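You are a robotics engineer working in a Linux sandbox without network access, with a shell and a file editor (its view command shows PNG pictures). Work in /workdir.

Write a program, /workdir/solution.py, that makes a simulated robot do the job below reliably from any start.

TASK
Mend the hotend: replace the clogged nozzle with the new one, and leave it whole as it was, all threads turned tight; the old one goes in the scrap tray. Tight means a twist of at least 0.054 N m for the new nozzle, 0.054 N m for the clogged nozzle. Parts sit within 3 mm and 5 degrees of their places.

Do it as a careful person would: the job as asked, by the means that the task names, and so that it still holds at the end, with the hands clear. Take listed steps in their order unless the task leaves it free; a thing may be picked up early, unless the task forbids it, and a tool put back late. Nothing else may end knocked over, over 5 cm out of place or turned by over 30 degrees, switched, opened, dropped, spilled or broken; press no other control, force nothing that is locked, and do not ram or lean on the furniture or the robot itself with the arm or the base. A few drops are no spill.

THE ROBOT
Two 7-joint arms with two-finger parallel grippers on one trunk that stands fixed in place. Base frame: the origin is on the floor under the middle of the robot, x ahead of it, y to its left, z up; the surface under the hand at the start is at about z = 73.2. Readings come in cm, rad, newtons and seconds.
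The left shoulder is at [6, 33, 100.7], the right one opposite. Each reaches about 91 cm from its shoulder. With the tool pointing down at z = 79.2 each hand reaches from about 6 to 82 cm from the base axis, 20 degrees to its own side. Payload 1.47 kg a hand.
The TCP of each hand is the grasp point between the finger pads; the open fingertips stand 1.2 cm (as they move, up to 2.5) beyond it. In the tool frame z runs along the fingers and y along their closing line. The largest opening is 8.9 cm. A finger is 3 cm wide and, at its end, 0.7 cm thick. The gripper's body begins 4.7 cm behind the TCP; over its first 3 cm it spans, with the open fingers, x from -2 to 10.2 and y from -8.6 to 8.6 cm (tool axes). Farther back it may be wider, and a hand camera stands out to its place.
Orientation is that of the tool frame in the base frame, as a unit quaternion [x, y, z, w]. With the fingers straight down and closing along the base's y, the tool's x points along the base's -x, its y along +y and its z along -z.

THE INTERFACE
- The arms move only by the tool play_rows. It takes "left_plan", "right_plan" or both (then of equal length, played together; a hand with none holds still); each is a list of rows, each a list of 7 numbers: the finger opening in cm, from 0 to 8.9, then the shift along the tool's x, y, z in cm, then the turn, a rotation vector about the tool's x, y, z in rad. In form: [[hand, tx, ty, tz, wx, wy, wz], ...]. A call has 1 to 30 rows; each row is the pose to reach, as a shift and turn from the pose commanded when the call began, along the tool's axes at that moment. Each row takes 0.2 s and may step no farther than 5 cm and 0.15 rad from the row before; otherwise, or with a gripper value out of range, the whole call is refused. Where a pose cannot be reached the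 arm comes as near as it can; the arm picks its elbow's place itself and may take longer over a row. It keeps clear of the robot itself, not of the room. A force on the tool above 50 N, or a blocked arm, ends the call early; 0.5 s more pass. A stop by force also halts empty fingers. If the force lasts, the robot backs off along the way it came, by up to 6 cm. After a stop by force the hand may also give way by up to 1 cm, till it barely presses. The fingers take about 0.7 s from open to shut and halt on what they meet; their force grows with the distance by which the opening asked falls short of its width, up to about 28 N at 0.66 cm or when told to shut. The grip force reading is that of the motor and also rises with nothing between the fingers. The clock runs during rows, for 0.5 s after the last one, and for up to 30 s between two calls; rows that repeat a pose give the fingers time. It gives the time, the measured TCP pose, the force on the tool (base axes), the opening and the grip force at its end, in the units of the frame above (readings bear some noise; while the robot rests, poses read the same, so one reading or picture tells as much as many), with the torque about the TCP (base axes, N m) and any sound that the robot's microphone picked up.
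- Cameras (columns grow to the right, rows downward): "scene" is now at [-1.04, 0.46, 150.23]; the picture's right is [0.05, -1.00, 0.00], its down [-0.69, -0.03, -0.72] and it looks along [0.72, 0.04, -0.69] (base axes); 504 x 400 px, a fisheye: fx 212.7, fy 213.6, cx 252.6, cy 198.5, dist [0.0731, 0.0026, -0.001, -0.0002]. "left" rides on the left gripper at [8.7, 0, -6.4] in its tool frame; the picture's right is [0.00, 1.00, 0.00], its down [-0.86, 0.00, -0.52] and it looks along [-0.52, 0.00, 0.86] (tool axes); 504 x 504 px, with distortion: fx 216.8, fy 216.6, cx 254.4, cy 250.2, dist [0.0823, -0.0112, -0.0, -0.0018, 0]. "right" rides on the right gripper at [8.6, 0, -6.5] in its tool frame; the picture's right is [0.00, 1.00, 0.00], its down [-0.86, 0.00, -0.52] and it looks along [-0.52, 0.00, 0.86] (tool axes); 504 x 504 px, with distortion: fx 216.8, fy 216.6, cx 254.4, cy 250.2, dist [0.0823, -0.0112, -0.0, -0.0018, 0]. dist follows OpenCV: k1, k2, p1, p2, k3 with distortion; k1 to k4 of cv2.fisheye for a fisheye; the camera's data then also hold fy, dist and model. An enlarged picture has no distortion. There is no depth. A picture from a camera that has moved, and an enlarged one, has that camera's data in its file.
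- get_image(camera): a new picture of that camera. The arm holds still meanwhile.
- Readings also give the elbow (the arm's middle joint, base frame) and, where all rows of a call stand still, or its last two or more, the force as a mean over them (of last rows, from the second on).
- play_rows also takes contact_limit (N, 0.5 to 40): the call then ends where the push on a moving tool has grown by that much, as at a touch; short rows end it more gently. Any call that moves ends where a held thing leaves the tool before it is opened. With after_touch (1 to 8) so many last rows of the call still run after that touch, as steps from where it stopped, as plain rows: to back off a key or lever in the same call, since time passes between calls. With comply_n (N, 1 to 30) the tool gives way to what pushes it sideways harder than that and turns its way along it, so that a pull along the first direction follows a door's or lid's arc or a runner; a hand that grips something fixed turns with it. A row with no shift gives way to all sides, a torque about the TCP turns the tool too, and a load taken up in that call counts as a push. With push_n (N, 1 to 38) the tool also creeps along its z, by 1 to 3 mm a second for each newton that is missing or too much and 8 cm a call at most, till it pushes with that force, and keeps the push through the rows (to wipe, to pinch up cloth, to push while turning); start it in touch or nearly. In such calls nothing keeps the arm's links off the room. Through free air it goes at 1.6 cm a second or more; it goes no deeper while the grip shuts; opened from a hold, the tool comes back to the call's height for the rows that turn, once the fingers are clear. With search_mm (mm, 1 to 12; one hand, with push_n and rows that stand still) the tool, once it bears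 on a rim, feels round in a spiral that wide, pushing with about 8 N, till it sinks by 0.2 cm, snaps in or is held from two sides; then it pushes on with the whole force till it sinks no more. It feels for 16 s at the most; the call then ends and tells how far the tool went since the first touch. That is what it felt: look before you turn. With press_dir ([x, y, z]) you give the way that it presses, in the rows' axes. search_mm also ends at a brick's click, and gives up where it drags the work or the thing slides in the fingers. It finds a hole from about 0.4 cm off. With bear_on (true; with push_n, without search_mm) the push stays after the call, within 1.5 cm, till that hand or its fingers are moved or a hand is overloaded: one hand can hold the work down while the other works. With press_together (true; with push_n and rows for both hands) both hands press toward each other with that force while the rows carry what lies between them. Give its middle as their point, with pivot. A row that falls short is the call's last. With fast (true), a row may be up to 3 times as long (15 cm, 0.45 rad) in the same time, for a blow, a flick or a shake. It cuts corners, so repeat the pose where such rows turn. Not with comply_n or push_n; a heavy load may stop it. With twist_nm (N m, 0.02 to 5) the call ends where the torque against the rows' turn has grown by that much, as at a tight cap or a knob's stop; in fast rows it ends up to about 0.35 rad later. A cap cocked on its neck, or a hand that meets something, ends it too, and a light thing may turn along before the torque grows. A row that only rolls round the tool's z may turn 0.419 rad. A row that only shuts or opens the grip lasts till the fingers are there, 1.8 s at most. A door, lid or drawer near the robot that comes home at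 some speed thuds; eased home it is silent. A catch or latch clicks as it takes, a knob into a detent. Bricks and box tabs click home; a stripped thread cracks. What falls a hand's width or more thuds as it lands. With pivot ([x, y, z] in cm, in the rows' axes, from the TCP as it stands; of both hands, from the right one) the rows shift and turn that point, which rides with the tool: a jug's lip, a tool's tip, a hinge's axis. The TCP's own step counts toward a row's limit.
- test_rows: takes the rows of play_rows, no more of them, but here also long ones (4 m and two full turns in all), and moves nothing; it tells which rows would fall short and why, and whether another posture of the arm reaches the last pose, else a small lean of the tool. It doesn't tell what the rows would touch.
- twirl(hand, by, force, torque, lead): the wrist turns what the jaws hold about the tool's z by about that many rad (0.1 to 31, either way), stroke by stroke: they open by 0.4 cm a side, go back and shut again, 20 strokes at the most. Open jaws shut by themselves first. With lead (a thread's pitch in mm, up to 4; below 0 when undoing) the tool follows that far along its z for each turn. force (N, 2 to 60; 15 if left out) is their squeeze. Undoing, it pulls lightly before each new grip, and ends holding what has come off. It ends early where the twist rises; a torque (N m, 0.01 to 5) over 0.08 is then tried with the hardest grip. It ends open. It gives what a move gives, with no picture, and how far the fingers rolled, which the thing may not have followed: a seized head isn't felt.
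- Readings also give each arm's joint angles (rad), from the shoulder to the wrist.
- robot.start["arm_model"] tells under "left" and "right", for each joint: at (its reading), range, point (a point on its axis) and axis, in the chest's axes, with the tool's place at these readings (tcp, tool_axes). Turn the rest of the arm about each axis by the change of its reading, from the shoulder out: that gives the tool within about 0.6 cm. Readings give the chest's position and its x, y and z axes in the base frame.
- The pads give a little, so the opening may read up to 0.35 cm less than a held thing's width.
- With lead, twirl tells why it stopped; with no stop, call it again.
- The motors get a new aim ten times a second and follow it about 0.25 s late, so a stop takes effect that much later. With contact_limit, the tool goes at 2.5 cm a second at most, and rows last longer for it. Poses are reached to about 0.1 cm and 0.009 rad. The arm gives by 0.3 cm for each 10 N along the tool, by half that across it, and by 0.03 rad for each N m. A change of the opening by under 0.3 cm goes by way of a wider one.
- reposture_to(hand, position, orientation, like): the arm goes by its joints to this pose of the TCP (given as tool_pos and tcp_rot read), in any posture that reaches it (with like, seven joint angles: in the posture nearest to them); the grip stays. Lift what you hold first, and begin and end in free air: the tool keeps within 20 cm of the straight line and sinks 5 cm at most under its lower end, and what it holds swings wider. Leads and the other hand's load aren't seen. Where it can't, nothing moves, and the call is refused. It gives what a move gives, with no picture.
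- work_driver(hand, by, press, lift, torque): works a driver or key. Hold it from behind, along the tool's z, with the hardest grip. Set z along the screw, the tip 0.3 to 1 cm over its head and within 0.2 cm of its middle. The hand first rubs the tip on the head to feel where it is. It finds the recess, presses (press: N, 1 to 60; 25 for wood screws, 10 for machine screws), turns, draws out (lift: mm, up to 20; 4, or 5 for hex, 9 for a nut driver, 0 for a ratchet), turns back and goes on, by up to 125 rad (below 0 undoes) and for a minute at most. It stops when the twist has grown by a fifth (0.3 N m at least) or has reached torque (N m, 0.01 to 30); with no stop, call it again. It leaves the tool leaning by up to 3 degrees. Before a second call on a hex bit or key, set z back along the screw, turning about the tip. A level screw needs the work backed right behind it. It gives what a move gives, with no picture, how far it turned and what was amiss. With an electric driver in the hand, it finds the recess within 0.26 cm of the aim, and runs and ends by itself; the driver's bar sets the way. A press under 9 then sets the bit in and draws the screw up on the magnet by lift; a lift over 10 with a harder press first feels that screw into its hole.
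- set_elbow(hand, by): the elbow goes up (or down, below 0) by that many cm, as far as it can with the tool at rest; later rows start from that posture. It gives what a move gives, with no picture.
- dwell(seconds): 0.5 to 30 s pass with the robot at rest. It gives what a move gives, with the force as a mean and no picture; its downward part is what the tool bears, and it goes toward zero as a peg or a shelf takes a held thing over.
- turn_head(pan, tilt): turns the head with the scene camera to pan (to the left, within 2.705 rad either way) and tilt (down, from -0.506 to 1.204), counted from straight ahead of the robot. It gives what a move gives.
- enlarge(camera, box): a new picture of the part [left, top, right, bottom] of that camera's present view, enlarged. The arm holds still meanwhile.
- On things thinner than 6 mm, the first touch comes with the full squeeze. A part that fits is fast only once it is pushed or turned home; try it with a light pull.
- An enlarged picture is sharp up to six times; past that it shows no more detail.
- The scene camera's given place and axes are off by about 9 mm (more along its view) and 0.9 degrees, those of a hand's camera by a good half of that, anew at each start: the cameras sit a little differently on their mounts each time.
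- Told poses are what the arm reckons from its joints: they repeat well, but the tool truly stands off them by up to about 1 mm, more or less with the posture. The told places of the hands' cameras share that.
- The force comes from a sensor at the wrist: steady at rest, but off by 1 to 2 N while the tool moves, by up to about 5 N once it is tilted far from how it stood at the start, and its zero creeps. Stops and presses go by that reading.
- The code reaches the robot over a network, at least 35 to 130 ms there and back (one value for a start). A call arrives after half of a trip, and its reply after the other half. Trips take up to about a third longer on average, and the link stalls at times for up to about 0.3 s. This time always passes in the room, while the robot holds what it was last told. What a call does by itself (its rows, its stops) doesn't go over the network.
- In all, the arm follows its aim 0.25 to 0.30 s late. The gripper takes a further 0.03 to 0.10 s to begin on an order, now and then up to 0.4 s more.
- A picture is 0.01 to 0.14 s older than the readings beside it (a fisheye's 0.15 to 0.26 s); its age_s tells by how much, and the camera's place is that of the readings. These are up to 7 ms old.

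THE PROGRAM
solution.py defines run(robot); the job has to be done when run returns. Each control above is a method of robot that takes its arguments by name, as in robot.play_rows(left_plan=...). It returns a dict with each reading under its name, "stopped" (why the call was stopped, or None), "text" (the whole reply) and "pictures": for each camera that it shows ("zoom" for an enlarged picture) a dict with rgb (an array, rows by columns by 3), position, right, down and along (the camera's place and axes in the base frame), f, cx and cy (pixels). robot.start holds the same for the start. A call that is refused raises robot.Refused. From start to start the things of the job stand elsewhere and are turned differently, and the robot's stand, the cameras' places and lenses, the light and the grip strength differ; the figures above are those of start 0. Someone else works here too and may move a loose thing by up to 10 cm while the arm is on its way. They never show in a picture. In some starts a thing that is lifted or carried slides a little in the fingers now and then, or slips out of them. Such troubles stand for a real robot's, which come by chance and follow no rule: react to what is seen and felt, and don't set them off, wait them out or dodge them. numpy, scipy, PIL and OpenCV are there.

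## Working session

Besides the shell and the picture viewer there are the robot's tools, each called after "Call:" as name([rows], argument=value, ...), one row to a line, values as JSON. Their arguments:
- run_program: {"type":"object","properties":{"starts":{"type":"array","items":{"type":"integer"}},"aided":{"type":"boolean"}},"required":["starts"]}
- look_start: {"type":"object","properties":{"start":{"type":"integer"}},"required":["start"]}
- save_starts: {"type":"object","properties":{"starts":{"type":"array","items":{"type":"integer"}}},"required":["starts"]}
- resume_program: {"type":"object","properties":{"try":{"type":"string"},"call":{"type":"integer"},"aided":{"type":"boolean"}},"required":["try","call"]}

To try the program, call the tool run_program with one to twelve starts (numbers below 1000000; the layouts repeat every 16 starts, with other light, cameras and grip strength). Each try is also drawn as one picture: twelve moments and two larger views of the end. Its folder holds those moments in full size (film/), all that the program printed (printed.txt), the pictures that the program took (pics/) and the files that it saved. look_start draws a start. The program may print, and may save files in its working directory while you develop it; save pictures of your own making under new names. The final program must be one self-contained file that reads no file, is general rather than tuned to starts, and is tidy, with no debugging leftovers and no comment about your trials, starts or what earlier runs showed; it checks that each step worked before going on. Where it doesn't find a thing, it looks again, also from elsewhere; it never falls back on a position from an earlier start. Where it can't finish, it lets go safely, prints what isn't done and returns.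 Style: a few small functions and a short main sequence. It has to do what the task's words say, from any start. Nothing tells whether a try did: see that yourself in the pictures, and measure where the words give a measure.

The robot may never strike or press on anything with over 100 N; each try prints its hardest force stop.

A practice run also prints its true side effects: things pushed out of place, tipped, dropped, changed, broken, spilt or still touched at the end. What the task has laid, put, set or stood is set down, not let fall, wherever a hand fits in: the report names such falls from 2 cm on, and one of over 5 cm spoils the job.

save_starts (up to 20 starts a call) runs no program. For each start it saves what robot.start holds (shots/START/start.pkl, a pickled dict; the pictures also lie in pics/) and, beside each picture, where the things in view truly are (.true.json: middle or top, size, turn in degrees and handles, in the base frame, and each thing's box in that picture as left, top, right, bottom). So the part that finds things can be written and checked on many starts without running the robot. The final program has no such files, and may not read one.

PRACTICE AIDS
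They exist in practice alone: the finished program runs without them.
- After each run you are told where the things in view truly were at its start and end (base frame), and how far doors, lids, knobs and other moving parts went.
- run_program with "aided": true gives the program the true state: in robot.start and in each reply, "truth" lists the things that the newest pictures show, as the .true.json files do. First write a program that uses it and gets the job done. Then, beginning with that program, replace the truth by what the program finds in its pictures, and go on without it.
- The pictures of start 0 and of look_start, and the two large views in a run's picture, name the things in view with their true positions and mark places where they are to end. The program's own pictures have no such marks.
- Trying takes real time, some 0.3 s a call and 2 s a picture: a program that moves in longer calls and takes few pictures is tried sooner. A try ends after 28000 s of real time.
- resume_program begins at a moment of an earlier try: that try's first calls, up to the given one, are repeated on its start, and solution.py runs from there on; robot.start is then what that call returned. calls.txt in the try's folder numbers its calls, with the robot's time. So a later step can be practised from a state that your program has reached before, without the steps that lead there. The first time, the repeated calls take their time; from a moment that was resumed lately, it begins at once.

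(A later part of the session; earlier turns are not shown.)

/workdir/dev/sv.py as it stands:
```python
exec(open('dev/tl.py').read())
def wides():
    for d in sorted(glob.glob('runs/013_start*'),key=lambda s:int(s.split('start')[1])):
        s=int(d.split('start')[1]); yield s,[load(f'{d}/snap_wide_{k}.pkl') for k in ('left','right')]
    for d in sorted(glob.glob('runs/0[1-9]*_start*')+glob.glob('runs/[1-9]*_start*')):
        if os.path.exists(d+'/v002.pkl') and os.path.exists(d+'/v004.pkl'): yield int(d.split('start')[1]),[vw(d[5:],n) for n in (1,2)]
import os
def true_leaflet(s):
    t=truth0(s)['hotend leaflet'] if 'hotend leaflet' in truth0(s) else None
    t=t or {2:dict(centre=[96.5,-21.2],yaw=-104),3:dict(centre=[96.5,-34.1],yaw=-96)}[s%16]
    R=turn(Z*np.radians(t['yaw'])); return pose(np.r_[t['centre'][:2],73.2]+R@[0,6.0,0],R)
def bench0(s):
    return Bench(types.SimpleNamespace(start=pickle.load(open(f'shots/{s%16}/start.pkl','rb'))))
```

```bash
cd /workdir; cat dev/e_bench.py
```

```text
class Bench:
    """What is known of the bench, and the working arm's moves over it."""

    def __init__(self, robot):
        self.arm, self.idle = Arm(robot, "left"), Arm(robot, "right")
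        self.table, self.things, self.seats, self.fallen, self.blocked = TABLE, {}, {}, set(), []
        self.load = self.grasped = self.held = self.mat = self.space = self.inland = None

    # Moving among the things.

    def others(self, *spared):
        return [item for item in self.things.items() if item[0] not in spared]

    def away_from(self, shape, points):
        return shape.distance(apply(inv(self.things[shape]), np.atleast_2d(points)))

    def free_space(self, shape):
        """How much room a thing would have round each point of the mat."""
        return np.minimum(self.space, distance(self.others(shape), self.mat + Z) - 1)

    def room(self, tool, gap, spared=None, floor=0.0):
        """The room that the hand has to spare; below 0 it may touch.

        With a floor, the hand is to be in free air: its load counts too, and the leaflet gets a wide berth.
        """
        _, points, needed = hand(round(gap, 1))
        if floor and self.load:
            points = np.vstack([points, apply(self.held, self.load.corners[::3])])
            needed = np.r_[needed, np.zeros(len(points) - len(needed))]
        points = apply(tool, points)
        over_table = (points[:, 2] - needed).min() - self.table - floor
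        if over_table < -0.5:
            return over_table
        room = min((distance([thing], points) - needed).min() - 1.5 * (floor and thing[0] is LEAFLET)
                   for thing in self.others(spared))
        return min(room, over_table) if over_table < 0 else room

    def choose(self, options, gaps=(), spared=None, test=None, squeeze=0.0):
        """The cheapest tool frame within reach, or None. With gaps it lies among the things, else in free air."""
        best, least = None, np.inf
        options = [(cost + 0.04 * apart(tool, self.arm.tool)[1], tool) for cost, tool in options]
        for cost, tool in sorted(options, key=lambda option: option[0]):
            if cost > least:
                break
            if any(np.all(np.less(apart(tool, tried), (1.5, 0.3))) for tried in self.blocked[-4:]):
                continue
            room = min((self.room(tool, gap, spared) for gap in gaps), default=9)
            free = above(tool, HOVER * bool(gaps))
            if room < -squeeze or self.room(free, max(gaps, default=self.arm.gap), spared, floor=4) < 0.8:
                continue
            cost += 0.5 * max(0.8 - room, 0) + 30 * max(-room, 0)
            if cost < least and all(self.arm.posture(f) is not None for f in (tool, free)) and (not test or test(tool)):
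                best, least = tool, cost
        return best

    def clear(self, start, end):
        """Whether the hand and the forearm have room all the way between two postures."""
        for joints in np.linspace(start, end, int(np.abs(end - start).max() / 0.08) + 3)[1:-1]:
            tool, points, _ = self.arm.chain(joints)
            forearm = np.linspace(points[3], points[4], 6)
            if self.room(tool, self.arm.gap, floor=3) < 0.3 or distance(self.others(), forearm).min() < 7:
                return False
        return True

    def go(self, goal, hover=0.0):
        """Travel through free air to the goal, or so far above it, by way of higher places if need be."""
        if goal is None:
            raise NoWay("there is no room for the hand within its reach")
        arm, goal = self.arm, above(goal, hover)
        stops = [shifted(frame, (Z + 0.4 * unit((arm.shoulder - frame[:3, 3]) * (1, 1, 0))) * rise)
                 for rise in (5, 12, 22) for frame in (arm.tool, goal)]
        stops = [(frame, arm.posture(frame)) for frame in stops + [goal]]
        *stops, end = [stop for stop in stops if stop[1] is not None]
        for route in (r + (end,) for count in range(3) for r in itertools.permutations(stops, count)):
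            postures = [arm.joints] + [joints for _, joints in route]
            if all(map(self.clear, postures, postures[1:])):
                for stop in route:
                    stopped = arm.travel(*stop)
                    self.check_load()
                    if stopped:
                        raise Trouble("the arm was stopped on its way")
                return
        raise NoWay("there is no free way for the arm")

    def move(self, goal, **options):
        stopped = self.arm.move(goal, **options)
        self.check_load()
        return stopped

    def check_load(self):
        if self.load and self.arm.gap < self.load.width - 0.45:
            lost, self.load = self.load, None
            frame = self.arm.tool @ self.held
            self.things[lost] = shifted(frame, Z * (self.table - frame[2, 3]))
            self.fallen.add(lost)
            raise Trouble(f"the {lost.name} slipped out of the fingers")

    def rise(self):
        """Go straight up till the hand and its load are in free air."""
        for by in np.arange(0, 13.0):
            goal = shifted(self.arm.tool, Z * by)
            if self.room(goal, self.arm.gap, floor=4) > 1.2:
                break
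        if by:
            self.move(goal, step=0.8)

    # Finding things.

    def sight(self, shape, views):
        """Where over the mat the thing most seems to be in all of these views: (merit, frame)."""
        margin, step = (18, 1.5) if shape is LEAFLET else (4 * bool(shape.hold), min(0.6, shape.size / 10))
        places = grid(self.mat.min(0) - (margin, margin, 0), self.mat.max(0) + (margin, margin, 0), step)
        places[:, 2] = self.table
        heights = np.arange(0.7, 7, 0.7) if shape.hold and len(views) > 1 else [shape.middle[2]]
        return spot(shape, views, np.vstack([places + Z * height for height in heights]), rests(shape))[0]

    def sight_in_any(self, shape, views):
        return max((self.sight(shape, [view]) for view in views), key=lambda found: found[0])

    def map_mat(self, views):
        """Note the points of the mat, the free space round each, and how far each is from the mat's edge."""
        places = grid((10, -70, self.table), (110, 70, self.table), 1)
        seen = np.max([view.shows("mat", places) for view in views], axis=0).reshape(101, 141) > 0.7
        labels = cv2.connectedComponents(seen.astype(np.uint8), connectivity=4)[1]
        if not labels.any():
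            raise Trouble("the mat is not in sight")
        mat = labels == np.bincount(labels[labels > 0]).argmax()
        self.mat, bare = places[mat.ravel()], mat.astype(np.uint8)
        whole = cv2.fillConvexPoly(bare.copy(), cv2.convexHull(cv2.findNonZero(bare)), 1)
        self.space, self.inland = (cv2.distanceTransform(area, cv2.DIST_L2, 5)[mat] for area in (bare, whole))

    def look_at(self, target, reach, width=None, unlike=()):
        """A view of the target from a side that is not that of the given views."""
        def suits(tool):
            eye = apply(tool, self.arm.mount[:3, 3])
            return (all(unit(eye - target) @ unit(view.eye() - target) < 0.8 for view in unlike)
                    and distance(fixed, target + unit(eye - target) * np.arange(3, 16.0)[:, None]).min() > 0.8)

        fixed = self.others(DUCT, COVER, OLD, NEW, TRAY)
        self.go(self.choose(viewpoints(target, reach, self.arm.mount), test=suits))
        return self.arm.look(target, width) if width else self.arm.look()

    def guesses(self, shape):
        """Where a thing may be: where it was last, on its seat, then what wider views from several sides suggest."""
        yield from [known[shape] for known in (self.things, self.seats) if shape in known]
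        for ruled_out in self.others(shape, IDLE_HAND, BACK), []:
            views = []
            for _ in range(3):
                views.append(self.look_at(apply(self.things[HOTEND], Z * 10), 22, unlike=views))
                for group in [[view, views[-1]] for view in views[:-1]] + [views[-1:]]:
                    for view in group:
                        view.blank(ruled_out)
                    merit, frame = self.sight(shape, group)
                    if merit > 0.04:
                        yield frame
                        ruled_out.append((shape, frame))

    def recognise(self, shape, guess, views):
        """The best fit near a guess, with the thing upright, on its side, upside down or leaning: (merit, frame)."""
        x, y, _ = apply(guess, shape.middle)
        places = grid((x - 4, y - 4, self.table), (x + 4, y + 4, self.table + 11), shape.size / 14)
        found = spot(shape, views, places[self.away_from(HOTEND, places) > 0], rests(shape), self.table - 0.4)
        starts = [guess]
        for up, count in (1, 1), (0, 3), (-1, 1):
            frames = [frame for _, frame in found if round(frame[2, 2]) == up]
            starts += [match_outline(shape, frame, views) for frame in frames[:count]]
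        options = {"others": self.others(shape), "roam": 15}
        merit, frame = best_fit(shape, starts, views, (LEVEL, FREE) if shape.hold else [LEVEL], **options)
        if shape.hold and 0.05 < merit < 0.35:
            starts = [frame] + [match_outline(shape, start, views, (X, Y, Z)) for start in [frame] + starts[1:]]
            merit, frame = best_fit(shape, starts, views, (LEVEL, FREE), **options)
        return merit, right_way_round(shape, frame, views) if shape in (COVER, DUCT) and frame[2, 2] < 0.9 else frame

    def locate(self, shape):
        """Find a loose thing's frame in two close views."""
        if not self.load and self.arm.opening < OPEN:
            self.arm.grip(OPEN)
        for guess in self.guesses(shape):
            views = []
            with contextlib.suppress(NoWay):
                for _ in range(2):
                    views.append(self.look_at(apply(guess, shape.middle), 14 + shape.size, shape.size + 7, views))
                merit, frame = self.recognise(shape, guess, views)
                if merit > 0.28 and apply(frame, shape.corners)[:, 2].min() > self.table - 0.6:
                    self.things[shape] = shape.turned_like(frame, self.things.get(shape, frame))
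                    return self.things[shape]
        raise Lost(f"the {shape.name} is not to be found")

    def still_there(self, shape):
        frame = self.things[shape]
        view = self.arm.look(apply(frame, shape.middle), shape.size + 5)
        merit, now = best_fit(shape, [frame], [view], [ON_TABLE], others=self.others(shape), roam=9)
        return merit > 0.08 and apart(frame, now)[0] < 0.2 + shape.size / 25

    def look_in_hand(self):
        """See how the load lies in the fingers, and give the angle by which it has tipped since it was last seen.

        One view judges depth badly, so a slide is taken as mostly upright.
        """
        shape, grip, before = self.load, Z * self.load.hold[0], self.held
        view = self.arm.look(apply(self.arm.tool @ self.held, shape.middle), shape.size + 3.5)
        places = apply(view.tool, grid((-2.5, 0, 0), (2.5, 0, 5), 0.2))
        rots = np.array([view.tool[:3, :3] @ turn(Y * a) @ self.held[:3, :3] for a in np.arange(-1.2, 1.3, 0.2)])
        starts = [shifted(view.tool @ self.held, -Z * by) for by in (0, 0.8, 1.6, 2.4)]
        starts += [frame for _, frame in spot(shape, [view], places, rots)[:2]]
        merit, frame = best_fit(shape, starts, [view], (SLID, TIPPED), axes=view.tool[:3, :3], roam=24)
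        if merit > 0.12:
            ray = unit(apply(frame, grip) - view.eye())
            slide, stiff = apply(frame, grip) - apply(view.tool @ self.grasped, grip), ray * (16, 16, 1)
            self.held = inv(view.tool) @ shifted(frame, -ray * (stiff @ slide) / (stiff @ ray + 1.5))
        return apart(before, self.held)[1]
```

```bash
cd /workdir; cat dev/f_steps.py
```

```text
# Places for a held thing: each gives the tool frames that put it there.

def on_table(bench, shape, held, leans=((0, 0), (5, np.pi / 2), (5, -np.pi / 2))):
    """Well in from the edge and off other things. If laid down, with its top toward the arm, never twice alike."""
    hotend, places = bench.things[HOTEND][:3, 3], []
    wanted = shape.size / 2 + 3.5 if held[2, 2] < SQUARE else 10
    costs = 0.3 * np.maximum(wanted - bench.free_space(shape), 0)
    costs += 0.08 * np.maximum(16 - bench.inland, 0) + 0.01 * norm(bench.mat - hotend, axis=1)
    for other, _ in bench.others(shape):
        costs += 0.1 * np.maximum(BERTHS.get(other, 0) - bench.away_from(other, bench.mat), 0)
    for _ in range(6):
        best = costs.argmin()
        places.append((costs[best], np.r_[bench.mat[best, :2], bench.table]))
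        costs[norm(bench.mat - bench.mat[best], axis=1) < 6] = np.inf
    toward = turn(Z * DICE.uniform(-1.2, 1.2)) @ unit((bench.arm.shoulder - hotend) * (1, 1, 0))
    return [(cost - toward @ tool[:3, :3] @ held[:3, 2], tool)
            for cost, tool in placings(shape, held, places, [(0, yaw) for yaw in YAWS[::2]], leans)]


def upright_on_table(bench, shape, held):
    return on_table(bench, shape, held, [(0, 0)])


def in_tray(bench, shape, held):
    places = [(0.1 * norm(p), apply(bench.things[TRAY], p + 0.4 * Z)) for p in grid((-2.5, -1, 0), (2.5, 1, 0), 2.4)]
    leans = [(lean ** 2, lean) for lean in np.radians(np.arange(-105, 106, 15))]
    return placings(shape, held, places, [(0, yaw) for yaw in YAWS[::2]], leans)


def on_seat(bench, shape, held):
    """A part goes back turned as it was, the duct only when held from above. A round one held askew may be turned."""
    seat, askew = bench.seats[shape], held[2, 2] > -0.8
    if shape is DUCT and held[2, 2] > SQUARE:
        return []
    spins = [(0.02 * abs(by), heading(seat) + by) for by in (YAWS if askew or shape is NEW else [0])]
    heights = (THREAD, THREAD + 0.4) if shape is NEW else [0]
    return placings(shape, held, [(2 * height, apply(seat, Z * height)) for height in heights], spins, [(0, 0)])


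def is_seated(bench, shape, frame, within=0.25):
    *aside, height = frame[:3, 3] - bench.seats[shape][:3, 3]
    return norm(aside) < within and -within < height < within + THREAD * (shape is NEW) and frame[2, 2] > np.cos(0.07)


# The steps.

def survey(bench):
    """Raise both hands, find the hotend, choose the arm, true up its camera and find the other things."""
    arms = bench.arm, bench.idle
    for arm in arms:
        for place in (arm.tool[0, 3], 0.9 * arm.tool[1, 3], 122), (45, 21 * np.sign(arm.shoulder[1]), 128):
            arm.move(pose(place, pointing(0)), step=4)
    for tilt in (0, 0.3, -0.3):
        for arm in arms * bool(tilt):
            arm.move(pose(arm.tool[:3, 3], pointing(0, tilt)))
        wide = [arm.look() for arm in arms]
        bench.map_mat(wide)
        merit, hotend = bench.sight_in_any(HOTEND, wide)
        if merit > 0.04:
            break
    else:
        raise Trouble("the hotend is not to be found")
    leaflet = bench.sight(LEAFLET, wide)[1]
    left, right = (norm(a.shoulder - hotend[:3, 3]) - 0.3 * norm(a.shoulder - leaflet[:3, 3]) for a in arms)
    if left > right:
        bench.idle, bench.arm = arms
        wide.reverse()
    leaflet = spot(LEAFLET, wide[:1], apply(leaflet, LEAFLET.middle + grid((-11, -3, 0), (11, 3, 0), 0.4)),
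                   leaflet[:3, :3] @ np.array([turn(Z * by) for by in np.radians(np.arange(-10, 11))]))[0][1]
    close = [arm.look(hotend[:3, 3], 70) for arm in (bench.arm, bench.idle)]
    bench.things = {HOTEND: hotend, LEAFLET: leaflet, IDLE_HAND: bench.idle.tool}
    calibrate(bench, shifted(bench.sight(HOTEND, close[:1])[1], Z * SEAT_HEIGHTS[DUCT]))
    bench.things[LEAFLET] = fit(LEAFLET, leaflet, wide[:1], ON_TABLE)[1]
    facing = max((turn(Z * yaw) for yaw in YAWS[::6]), key=lambda rot: rot[:, 1] @ (leaflet - hotend)[:3, 3])
    bench.things[BACK] = pose(leaflet[:3, 3], facing)
    for shape in BLOCK, TRAY:
        share, frame = fit(shape, bench.sight(shape, close[:1])[1], close[:1], ON_TABLE, roam=6)
        if share > 0.3:
            bench.things[shape] = frame
    merit, frame = bench.sight_in_any(NEW, close)
    if merit > 0.04:
        bench.things[NEW] = frame


def calibrate(bench, duct):
    """Views of the duct from all round give both its frame and the camera's true place on the hand."""
    arm, views = bench.arm, []
    bench.things[DUCT] = duct
    home = np.arctan2(*(arm.shoulder - duct[:3, 3])[1::-1])
    for yaw, tilt in np.radians([(135, 0), (90, 20), (45, 0), (-45, 0), (-90, 20), (-135, 0)]):
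        rot = pointing(home + yaw, tilt)
        tool = bench.choose([(up, pose(duct[:3, 3] + Z * (up + 6 * tilt), rot)) for up in (8, 10, 13)])
        if tool is not None:
            bench.go(tool)
            views.append(arm.look(apply(duct, DUCT.middle), 13))
    if len(views) < 3:
        raise Trouble("the hotend is out of reach")
    frame = match_outline(DUCT, duct, views)
    for roam in 40, 20, 0:
        share, frame = fit(DUCT, frame, views, [1, 1, 1, 0, 0, 0.1], roam=roam, calibrate=True)
    if share < 0.25:
        raise Trouble("the fan duct is not as it should be")
    hotend = shifted(frame, -Z * SEAT_HEIGHTS[DUCT])
    bench.table, bench.things[HOTEND] = hotend[2, 3], hotend
    bench.seats = {shape: shifted(hotend, Z * height) for shape, height in SEAT_HEIGHTS.items()}
    bench.things.update({shape: bench.seats[shape] for shape in (DUCT, COVER, OLD)})


def reach_for(bench, shape, grasp):
    """Bring the open fingers round a thing, unless it has been moved."""
    arm = bench.arm
    arm.grip(shape.open)
    bench.go(grasp, HOVER)
    if not bench.still_there(shape):
        raise Trouble(f"the {shape.name} has moved")
    arm.move(above(grasp, 0.5), step=0.5, contact_limit=4)
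    if apart(arm.tool, grasp)[0] < 0.8:
        arm.move(grasp, step=0.15, contact_limit=3)
    if apart(arm.tool, grasp)[0] > 0.3:
        bench.blocked.append(grasp)
        raise Trouble(f"the fingers met something on the way to the {shape.name}")


def plan_sweep(bench, shape):
    """The tool's frame and stroke for pushing a thing on the table into the open with the back of a shut finger."""
    def passes(tool):
        steps = np.arange(1, stroke + 1)[:, None] * tool[:3, 1]
        return (distance(bench.others(shape), corners + 0.3 * Z + steps[:, None]).min() > -0.2
                and all(bench.room(shifted(tool, by), 0, shape) > 0 for by in steps))

    middle, corners = (apply(bench.things[shape], points) for points in (shape.middle, shape.corners))
    free = np.minimum(bench.free_space(shape), 6)
    for stroke in (6, 3) if middle[2] < bench.table + 4 else ():
        options = []
        for rot, aside in itertools.product(map(pointing, YAWS), (0, -0.6, 0.6, -1.2, 1.2)):
            _, across, down = ((corners - middle) @ rot).T
            start = middle + rot @ (aside, across.min() - 1.3, down.max() - fingertip(0) - 0.35)
            gain = free[norm(bench.mat - middle - stroke * rot[:, 1], axis=1).argmin()]
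            options.append((0.3 * (abs(aside) - gain), pose(start, rot)))
        start = bench.choose(options, [0], test=passes)
        if start is not None:
            return start, stroke
    return None


def sweep(bench, shape, start, stroke):
    bench.arm.grip(0)
    bench.go(start, HOVER)
    if not bench.move(start, step=0.5, contact_limit=4):
        bench.move(shifted(start, stroke * start[:3, 1]), step=0.4, contact_limit=5)
        bench.blocked.clear()
    bench.blocked.append(start)
    bench.things[shape] = shifted(bench.things[shape], (bench.arm.tool - start)[:3, 3] * (1, 1, 0))
    bench.move(above(bench.arm.tool, HOVER), step=1)


def take(bench, shape, place):
    """Grasp a located thing so that it can go to the place, and lift it. Gives the place that the grasp suits."""
    arm, frame = bench.arm, bench.things[shape]
    gaps, mounted = (shape.width, shape.open), is_seated(bench, shape, frame, 0.45)
    for squeeze, place in [*itertools.product((0, 0.25), (place, upright_on_table)), (0.25, on_table)]:
        grasp = bench.choose(grasps(shape, frame), gaps, shape, lambda tool: bench.choose(
            place(bench, shape, squared(shape, inv(tool) @ frame)), gaps, shape, squeeze=squeeze) is not None, squeeze)
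        if grasp is not None:
            break
    push = (grasp is None or len(bench.blocked) > 1) and plan_sweep(bench, shape)
    if push:
        sweep(bench, shape, *push)
        raise Trouble(f"the fingers had no room round the {shape.name}")
    reach_for(bench, shape, grasp)
    arm.grip(0)
    if abs(arm.gap - shape.width) > 0.35:
        raise Trouble(f"the fingers missed the {shape.name}")
    bench.blocked.clear()
    held = squared(shape, inv(arm.tool) @ frame)
    if shape in (OLD, NEW) and mounted:
        unscrew(bench, shape)
    bench.load, bench.grasped, bench.held = shape, held, held
    del bench.things[shape]
    bench.move(shifted(arm.tool, Z * HOVER), step=0.6)
    return place


def unscrew(bench, shape):
    for _ in range(5):
        why = bench.arm.twirl(-25)
        if "come off" in why:
            return
        if "nothing" in why:
            break
    raise Trouble(f"the {shape.name} did not come off its thread")


def put(bench, place):
    """Take the load to the place, lower it till it bears and let go."""
    shape = bench.load
    for _ in range(5):
        goal = bench.choose(place(bench, shape, bench.held), (shape.width, shape.open), squeeze=0.4)
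        bench.go(goal, HOVER)
        target = goal @ bench.held
        if place is in_tray and not bench.still_there(TRAY):
            bench.locate(TRAY)
        elif bench.look_in_hand() < 0.12:
            break
    else:
        raise Trouble(f"the {shape.name} cannot be brought over its place")
    if place is on_seat:
        feel_home(bench, pose(bench.seats[shape][:3, 3], target[:3, :3]), *FITS[shape])
    else:
        lower(bench, target, 0.8, 2.5)
    let_go(bench)


def lower(bench, target, height, push):
    """Lower the load from this height over its target till it bears. Gives where it is, from the target."""
    goal = target @ inv(bench.held)
    if not bench.move(shifted(goal, Z * height), step=0.5, contact_limit=push + 2):
        bench.arm.settle(shifted(goal, Z * height))
    bench.move(shifted(goal, -Z * 2.5), step=0.15, contact_limit=push)
    return bench.arm.tool[:3, 3] - goal[:3, 3]


def feel_home(bench, target, push, rims):
    """Try where the part is most likely to go in, given each rim that it has passed or caught on."""
    offsets = grid((-0.3, -0.3, 0), (0.3, 0.3, 0), 0.02)
    belief = np.exp(-(norm(offsets, axis=1) / 0.09) ** 2) + 0.005
    fits, height, tipped = norm(offsets[:, None] - offsets, axis=2) < rims[-1][1], rims[0][0], 0
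    for _ in range(12):
        aim = offsets[(fits @ belief).argmax()]
        *aside, height = aim + lower(bench, shifted(target, aim), height + 0.35, push)
        if height < rims[-1][0] - 0.33:
            return
        for level, play in rims:
            passed = height < level - 0.33
            belief *= np.where((norm(offsets[:, :2] - aside, axis=1) < play + 0.1 * passed) == passed, 1, 0.1)
            if not passed:
                break
        bench.move(shifted(bench.arm.tool, Z * 0.35))
        tipped += bench.look_in_hand()
        if tipped > 0.12:
            break
    raise Trouble(f"the {bench.load.name} does not go down into its place")


def let_go(bench):
    arm, shape = bench.arm, bench.load
    bench.things[shape], bench.load = arm.tool @ bench.held, None
    arm.grip(shape.open)
    bench.move(shifted(arm.tool, Z * HOVER), step=1)


def back_off(bench):
    """After a mishap, get the hand empty and into free air."""
    if not bench.load:
        bench.arm.grip(min(bench.arm.gap + 1.8, OPEN))
    bench.rise()
    if bench.load:
        put(bench, on_table)


def is_at(bench, shape, place):
    frame = bench.locate(shape)
    middle = apply(frame, shape.middle)
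    if place is on_table:
        return bench.away_from(HOTEND, middle)[0] > shape.size / 2 + 1
    if place is in_tray:
        return np.all(abs(apply(inv(bench.things[TRAY]), middle)) < (5.5, 4, 2.8))
    return is_seated(bench, shape, frame)


def bring(bench, shape, place):
    """Move a thing to a place, unless a look shows that it has been set down there. Tells whether it had."""
    if place is in_tray:
        bench.locate(TRAY)
    if is_at(bench, shape, place) and (place is on_table or shape not in bench.fallen):
        return True
    bench.fallen.discard(shape)
    put(bench, take(bench, shape, place))
    return False


def tighten(bench):
    """Turn the new nozzle till two calls in a row stop at the torque."""
    stops = 0
    for torque in TORQUES:
        stops = stops + 1 if "torque asked for" in bench.arm.twirl(30, torque=torque) else 0
        if stops == 2:
            return
    raise Trouble("the new nozzle does not get tight")


def screw_in(bench):
    """Set the new nozzle on its thread and turn it tight. Tells whether it is then right down."""
    if not bring(bench, NEW, on_seat):
        return False
    upright = [option for option in grasps(NEW, shifted(bench.seats[NEW], Z * THREAD)) if option[0] < 0.01]
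    reach_for(bench, NEW, bench.choose(upright, (NEW.width, NEW.open), NEW, squeeze=0.25))
    tighten(bench)
    back_off(bench)
    if bench.locate(NEW)[2, 3] - bench.seats[NEW][2, 3] < 0.75 * THREAD:
        return True
    put(bench, take(bench, NEW, on_seat))
    return False


def withdraw(bench):
    """Set down whatever is still held right below, and take the hand well clear of the hotend."""
    if bench.load:
        bench.move(shifted(bench.arm.tool, Z * (bench.table - bench.arm.tool[2, 3])), step=0.5, contact_limit=3)
        let_go(bench)
    bench.go(bench.choose(viewpoints(apply(bench.seats[DUCT], Z * 8), 24, bench.arm.mount)))


def insist(bench, step, *arguments):
    """Repeat a step till it tells that its end is reached."""
    patience, reason = 12, "the result is not as it should be"
    while patience > 0 and not bench.load:
        patience -= 1
        try:
            if step(bench, *arguments):
                return
        except (Trouble, bench.arm.robot.Refused) as trouble:
            print(f"Setback: {trouble}.")
            patience, reason = patience - 3 * isinstance(trouble, Lost), trouble
            with contextlib.suppress(Trouble, bench.arm.robot.Refused):
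                back_off(bench)
    raise Trouble(reason)


STEPS = [("take off the fan duct", bring, DUCT, on_table), ("take off the heater cover", bring, COVER, on_table),
         ("put the clogged nozzle in the scrap tray", bring, OLD, in_tray), ("screw in the new nozzle", screw_in),
         ("refit the heater cover", bring, COVER, on_seat), ("refit the fan duct", bring, DUCT, on_seat)]


def run(robot):
    bench, left = Bench(robot), list(STEPS)
    try:
        survey(bench)
        while left:
            insist(bench, *left[0][1:])
            left.pop(0)
        print("The hotend is mended.")
    except (Trouble, robot.Refused) as trouble:
        print(f"Stopped: {trouble}. Not done: {'; '.join(step[0] for step in left)}.")
    if bench.seats:
        with contextlib.suppress(Trouble, robot.Refused):
            withdraw(bench)
```

```bash
cd /workdir; cat /tmp/t.py; echo ------; cat dev/reg3.py; echo ------; cat dev/c_view.py
```

```text
exec(open('dev/sv.py').read())
import re
run='049_start247'; L=open(f'runs/{run}/log.txt').read()
n=int(re.search(r'hand heater cover v \[(\d+)\]',L)[1])
b,v=full_bench(run,n); name,starts,ns,F,m=pickle.load(open(f'runs/{run}/f{n:03d}.pkl','rb'))
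held=inv(v.tool)@starts[0]; print(held)
pic=json.load(open('runs/048_start247/pics/093_zoom.json')); pic['rgb']=cv2.imread('runs/048_start247/pics/093_zoom.png')[:,:,::-1].copy()
tool=camera_frame(pic)@inv(v.d['mount']); print(ori(tool))
w=View(pic,types.SimpleNamespace(tool=tool,mount=v.d['mount'],gap=2.15,camera_error=v.d['err'],mat_colour=v.d['mat'])); w.raw=pic['rgb']
b.arm.tool=tool; b.arm.look=lambda *a:w; b.load=COVER; b.held=b.grasped=held
t=time.time(); print('tipped',b.look_in_hand(),time.time()-t); print(b.held)
t=time.time(); print(ori(b.choose(on_table(b,COVER,b.held),(2.2,4),squeeze=.4)),time.time()-t)
print({s.name:f[:3,3] for s,f in b.things.items()})
sheet([draw(w,[(COVER,tool@b.held)])],1)
b.held=held
_bf=best_fit; ims=[]
def best_fit(shape,starts,views,slacks,**k):
    for s in starts:
        for sl in slacks:
            for roam in 9,24:
                sh,f=fit(shape,s,views,sl,axes=k['axes'],roam=roam); print(roam,apply(inv(tool),apply(f,COVER.middle)),f[:3,2],'%.2f %.2f'%(sh,overlap(shape,f,w)))
    ims.extend(draw(w,[(COVER,s)]) for s in (starts[0],starts[-2],starts[-1]))
    r=_bf(shape,starts,views,slacks,**k); ims.append(draw(w,[(COVER,r[1])])); return r
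b.look_in_hand()
v20=v; ims+= [draw(v20,[(COVER,F)]), (np.dstack([w.mask('red')]*3)*255).astype(np.uint8)]
sheet(ims,3,size=450)
print('----')
for dz in -0.4,-0.8,-1.2:
  for dx in 0,-0.4:
    sh,f=fit(COVER,tool@shifted(held,(dx,0,dz)),[w],SLID,axes=tool[:3,:3],roam=24); print(dx,dz,(inv(tool)@f)[:3,3]-held[:3,3],'%.2f %.2f'%(sh,overlap(COVER,f,w)))
places = apply(tool, grid((-2.5, 0, 0), (2.5, 0, 5), 0.2))
for m,f in spot(COVER,[w],places,(tool@held)[None,:3,:3]): 
    print('spot',m,(inv(tool)@f)[:3,3]-held[:3,3]); sh,f=fit(COVER,f,[w],SLID,axes=tool[:3,:3],roam=24); print((inv(tool)@f)[:3,3]-held[:3,3],'%.2f %.2f'%(sh,overlap(COVER,f,w)))
------
exec(open('dev/sv.py').read())
import re,sys,multiprocessing as mp
cv2.setNumThreads(1)
jobs=[]; rng=np.random.default_rng(0)
for f in sorted(glob.glob('runs/0[2-9]*/log.txt')):
    if int(f[5:8])<25: continue
    for l in open(f):
        m=re.search(r' hand (.+?) v \[(\d+)\]',l)
        if not m: continue
        mer=float(re.search(r'merit ([\d.]+)',l)[1]); sl=np.array(re.search(r'slid \[(.*?)\]',l)[1].split(),float)
        if mer<0.3 or norm(sl)>0.5 or rng.random()<0.03: jobs.append((f[5:-8],int(m[2])))
print(len(jobs),flush=True)
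def job(j):
    run,n=j
    try: name,starts,ns,F,m=pickle.load(open(f'runs/{run}/f{n:03d}.pkl','rb')); v=vw(run,n)
    except Exception: return None
    t=v.T.get(name); sh=SH[name]
    if not t: return None
    out=[]
    for roam in 9,24:
        mm,G=best_fit(sh,starts,[v],(SLID,TIPPED),axes=v.tool[:3,:3],roam=roam)
        e=norm(apply(G,sh.middle)-t['centre']); a=abs(np.degrees(np.arccos(np.clip(G[2,2],-1,1)))-(t.get('tilt') or 0))
        out.append((mm,e,a))
    return run,n,name,out
with mp.Pool(2) as P: R=[r for r in P.map(job,jobs) if r]
print(len(R))
A=np.array([r[3] for r in R])
print('mean merit',A[:,:,0].mean(0),'err>0.3',(A[:,:,1]>.3).sum(0),'ang>5',(A[:,:,2]>5).sum(0),'median',np.median(A[:,:,1],0))
for r in R:
    a=np.array(r[3])
    if np.ptp(a[:,1])>0.12 or np.ptp(a[:,2])>3 or a[:,2].max()>5: print(r[:3],a.round(2).tolist())
------


# Seeing.

def camera_frame(picture):
    axes = np.array([picture[k] for k in ("right", "down", "along")]).T
    return pose(picture["position"], Rotation.from_matrix(axes).as_matrix())


class View:
    """A picture of an arm's camera. It shares that camera's error: its true frame in the told one."""

    def __init__(self, picture, arm):
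        self.rgb = cv2.GaussianBlur(picture["rgb"].astype(np.float32), (0, 0), 0.8)
        tones = np.log((self.rgb + 4) / (arm.mat_colour + 4), dtype=np.float32)
        self.tones = np.dstack([tones[..., 0] - tones[..., 1], tones[..., 2] - tones[..., 1], tones.max(2)])
        self.tool, self.told, self.error = arm.tool, arm.tool @ arm.mount, arm.camera_error
        self.fingers = (hand(round(arm.gap, 1))[0], self.tool)
        self.focal = np.array([picture["f"], picture.get("fy", picture["f"])])
        self.centre = np.array([picture["cx"], picture["cy"]])
        self.dist = picture.get("dist", np.zeros(2))

    def eye(self):
        return (self.told @ self.error)[:3, 3]

    def scale(self, point):
        """Pixels for each cm."""
        return self.focal[0] / norm(point - self.eye())

    def project(self, points, error=None):
        frame = self.told @ (self.error if error is None else error)
        local = (np.asarray(points) - frame[:3, 3]) @ frame[:3, :3]
        flat = local[..., :2] / np.maximum(local[..., 2:], 0.1)
        r2 = np.minimum((flat ** 2).sum(-1, keepdims=True), 3)
        return flat * (1 + r2 * (self.dist[0] + r2 * self.dist[1])) * self.focal + self.centre

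    def mask(self, colour):
        return cv2.inRange(self.tones, *COLOURS[colour]).astype(np.float32) / 255

    def outline(self, shape, frame, margin=0):
        """Where the picture would show a shape, and so many cm round it."""
        drawn = np.zeros(self.rgb.shape[:2], np.uint8)
        for part in shape.parts:
            pixels = np.rint(self.project(apply(frame, part.corners))).astype(np.int32)
            cv2.fillConvexPoly(drawn, cv2.convexHull(pixels), 1)
        return cv2.dilate(drawn, np.ones((int(2 * margin * self.scale(frame[:3, 3])) + 1,) * 2)) > 0

    def blank(self, things):
        """Take the colour out of the picture where these things are."""
        for shape, frame in things:
            self.tones[self.outline(shape, frame, 1.5)] = -99

    def shows(self, colour, points, blur=1.0):
        """How far the picture has this colour at these points, from 0 to 1."""
        return sample(cv2.GaussianBlur(self.mask(colour), (0, 0), blur), self.project(points))


def sample(image, pixels):
    pixels = np.clip(pixels, -9, 9999).astype(np.float32)
    flat = np.resize(pixels, (-(-pixels.size // 2000), 1000, 2))
    values = cv2.remap(image, flat, None, cv2.INTER_LINEAR).reshape(-1, *image.shape[2:])
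    return values[:pixels.size // 2].reshape(pixels.shape[:-1] + image.shape[2:])


def distance(things, points):
    return np.min([shape.distance(apply(inv(frame), points)) for shape, frame in things], axis=0)


def in_sight(points, eye, things):
    rays = points + unit(eye - points) * np.geomspace(0.04, 9, 28)[:, None, None]
    return distance(things, rays).min(0) > -0.012


def spot(shape, views, places, rots, floor=-np.inf):
    """By colour, the best frame for each turn, with its middle at one of the places: (merit, frame), best first."""
    colour, blur = shape.swatches[0][0], shape.bounds.half.min() / 2
    merit = np.min([v.shows(colour, places, np.clip(blur * v.scale(places.mean(0)), 1, 12)) for v in views], axis=0)
    places = places[np.argsort(-merit)[:np.clip(np.sum(merit > 0.25 * merit.max()), 1, 2500)]]
    merit = 1.0 * (places[:, 2:] + ((shape.corners - shape.middle) @ rots[:, 2].T).min(0) > floor)
    for view, (colour, points, weight) in itertools.product(views, shape.swatches):
        share = view.shows(colour, places[:, None, None] + (points - shape.middle) @ rots.transpose(0, 2, 1)).mean(-1)
        merit *= (1 - max(weight, 0) + weight * share) ** (1 / len(views))
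    found = [(m.max(), pose(places[m.argmax()] - rot @ shape.middle, rot)) for m, rot in zip(merit.T, rots)]
    return sorted(found, key=lambda item: -item[0])


def overlap(shape, frame, view):
    """How well the shape's outline matches the patch of its colour, from 0 to 1."""
    mask = view.mask(shape.swatches[0][0]) > 0
    drawn, near = view.outline(shape, frame), view.outline(shape, frame, 0.3 * shape.size)
    return np.count_nonzero(drawn & mask) / (np.count_nonzero(drawn | mask & near) + 1)


def match_outline(shape, frame, views, axes=(Z,)):
    """Shift a frame and turn it about the axes till the shape's outline lies best on the patches of its colour."""
    def moved(by):
        return middle @ pose(by[:3] * shape.size, turn(2 * by[3:] @ axes)) @ inv(middle) @ frame

    middle, simplex = pose(apply(frame, shape.middle)), -0.15 * np.eye(4 + len(axes), 3 + len(axes))
    return moved(minimize(lambda by: -sum(overlap(shape, moved(by), view) for view in views), simplex[-1],
                          method="Nelder-Mead", options={"initial_simplex": simplex, "maxfev": 90 * len(axes)}).x)


def hunt(view, pixels, normals, reach):
    """The shift in the picture that lays these edge points best on edges of their direction."""
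    steps = np.arange(-reach, reach + 1, 3)
    shifts = np.stack(np.meshgrid(steps, steps), axis=-1).reshape(-1, 1, 2)
    spots, across = pixels[::2] + shifts, 2.5 * normals[::2]
    contrast = norm(sample(view.rgb, spots + across) - sample(view.rgb, spots - across), axis=2)
    merit = np.sqrt(np.minimum(contrast, 60)).mean(1).reshape(len(steps), -1)
    return shifts[cv2.GaussianBlur(merit, (0, 0), 0.8).argmax(), 0]


def match_edges(shape, frame, view, others, reach, roam=0):
    """For each edge point in sight: the point, its normal in the picture, the edge found and its weight."""
    points, ways = shape.edges(apply(inv(frame), view.eye()))
    pixels = view.project(apply(frame, points))
    keep = in_sight(apply(frame, points), view.eye(), [(shape, frame), view.fingers, *others])
    keep &= np.all((pixels > reach + 4) & (pixels < np.array(view.rgb.shape[1::-1]) - reach - 4), axis=1)
    keep[0] |= not keep.any()
    points, ways, pixels = points[keep], ways[keep], pixels[keep]
    along = unit(view.project(apply(frame, points + 0.01 * ways)) - pixels + 1e-9)
    normals = along[:, ::-1] * [1, -1]
    if roam:
        pixels = pixels + hunt(view, pixels, normals, roam)
    offsets = np.arange(-reach - 2, reach + 3)
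    spots = pixels[:, None] + normals[:, None] * offsets[:, None]
    colours = np.mean([sample(view.rgb, spots + along[:, None] * k) for k in (-1.5, 0, 1.5)], axis=0)
    slope = norm(colours[:, 2:] - colours[:, :-2], axis=2)
    left, mid, right = slope[:, :-2], slope[:, 1:-1], slope[:, 2:]
    merit = np.sqrt(mid) * ((mid >= left) & (mid > right)) * np.exp(-0.7 * (offsets[2:-2] / reach) ** 2)
    pick = np.arange(len(points)), merit.argmax(1)
    fine = 0.5 * (right - left)[pick] / np.maximum((2 * mid - left - right)[pick], 1e-6)
    found = pixels + normals * (pick[1] - reach + np.clip(fine, -0.5, 0.5))[:, None]
    weight = np.clip((mid[pick] - 5) / 15, 0, 1) * (merit[pick] > 0) / max(len(points), 60)
    return points, normals, found, weight


def fit(shape, frame, views, slack, others=(), roam=0, axes=np.eye(3), calibrate=False):
    """Lay a shape's edges on the pictures'. Gives the least share of edges found in a view, and its frame.

    slack: how far it may be off, as shifts along and turns about the axes. others: things that may hide it.
    roam: how many pixels it may be off. With calibrate, the camera's error is fitted too and kept.
    """
    slack = np.r_[slack, CAMERA_SLACK if calibrate else []]
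    centre, error = pose(apply(frame, shape.middle), axes), views[0].error.copy()

    def frames(change):
        change = change * slack
        moved = centre @ pose(change[:3], turn(change[3:6])) @ inv(centre) @ frame
        return moved, error @ pose(change[6:9], turn(change[9:])) if calibrate else None

    def misses(change):
        moved, camera = frames(change)
        return [((view.project(apply(moved, points), camera) - found) * normals).sum(1)
                for view, (points, normals, found, _) in zip(views, matches)]

    change = np.zeros(len(slack))
    widest = max(3, 0.3 * views[0].scale(frame[:3, 3]))
    for reach, roam in zip(np.minimum((12, 10, 7, 5, 3, 3), int(widest)), (roam, roam // 3, 0, 0, 0, 0)):
        matches = [match_edges(shape, frames(change)[0], view, others, reach, roam) for view in views]
        trust = 40 * np.concatenate([m[3] for m in matches])
        for lenience in (max(roam, 1), 1, 1):
            miss = np.concatenate(misses(change))
            slope = np.array([np.concatenate(misses(change + d)) - miss for d in 1e-3 * np.eye(len(slack))]) * 1e3
            weight = trust / (1 + (miss / (0.4 * reach * lenience)) ** 2) ** 2
            change -= np.linalg.solve(slope * weight @ slope.T + np.eye(len(slack)), slope @ (weight * miss) + change)
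        if calibrate:
            views[0].error[:] = frames(change)[1]
    return min(m[3] @ (np.abs(miss) < 2) for m, miss in zip(matches, misses(change))), frames(change)[0]


def best_fit(shape, starts, views, slacks, **options):
    """The best of the fits from several frames. Earlier frames and slacks have the benefit of the doubt."""
    fits = []
    for (i, start), (j, slack) in itertools.product(enumerate(starts), enumerate(slacks)):
        share, frame = fit(shape, start, views, slack, **options)
        merit = share * np.mean([overlap(shape, frame, view) for view in views])
        fits.append((merit * 0.9 ** (min(i, 1) + j), merit, frame))
    return max(fits, key=lambda item: item[0])[1:]


def right_way_round(shape, frame, views):
    """The cover's outline and the duct's are much the same end for end; the lines inside tell which end is which."""
    marks = COVER_MARKS if shape is COVER else shape
    ends = frame, frame @ pose(2 * shape.middle, turn(X * np.pi))
    return max(ends, key=lambda end: sum(fit(marks, end, [view], [0.05] * 3 + [0] * 3)[0] for view in views))
```

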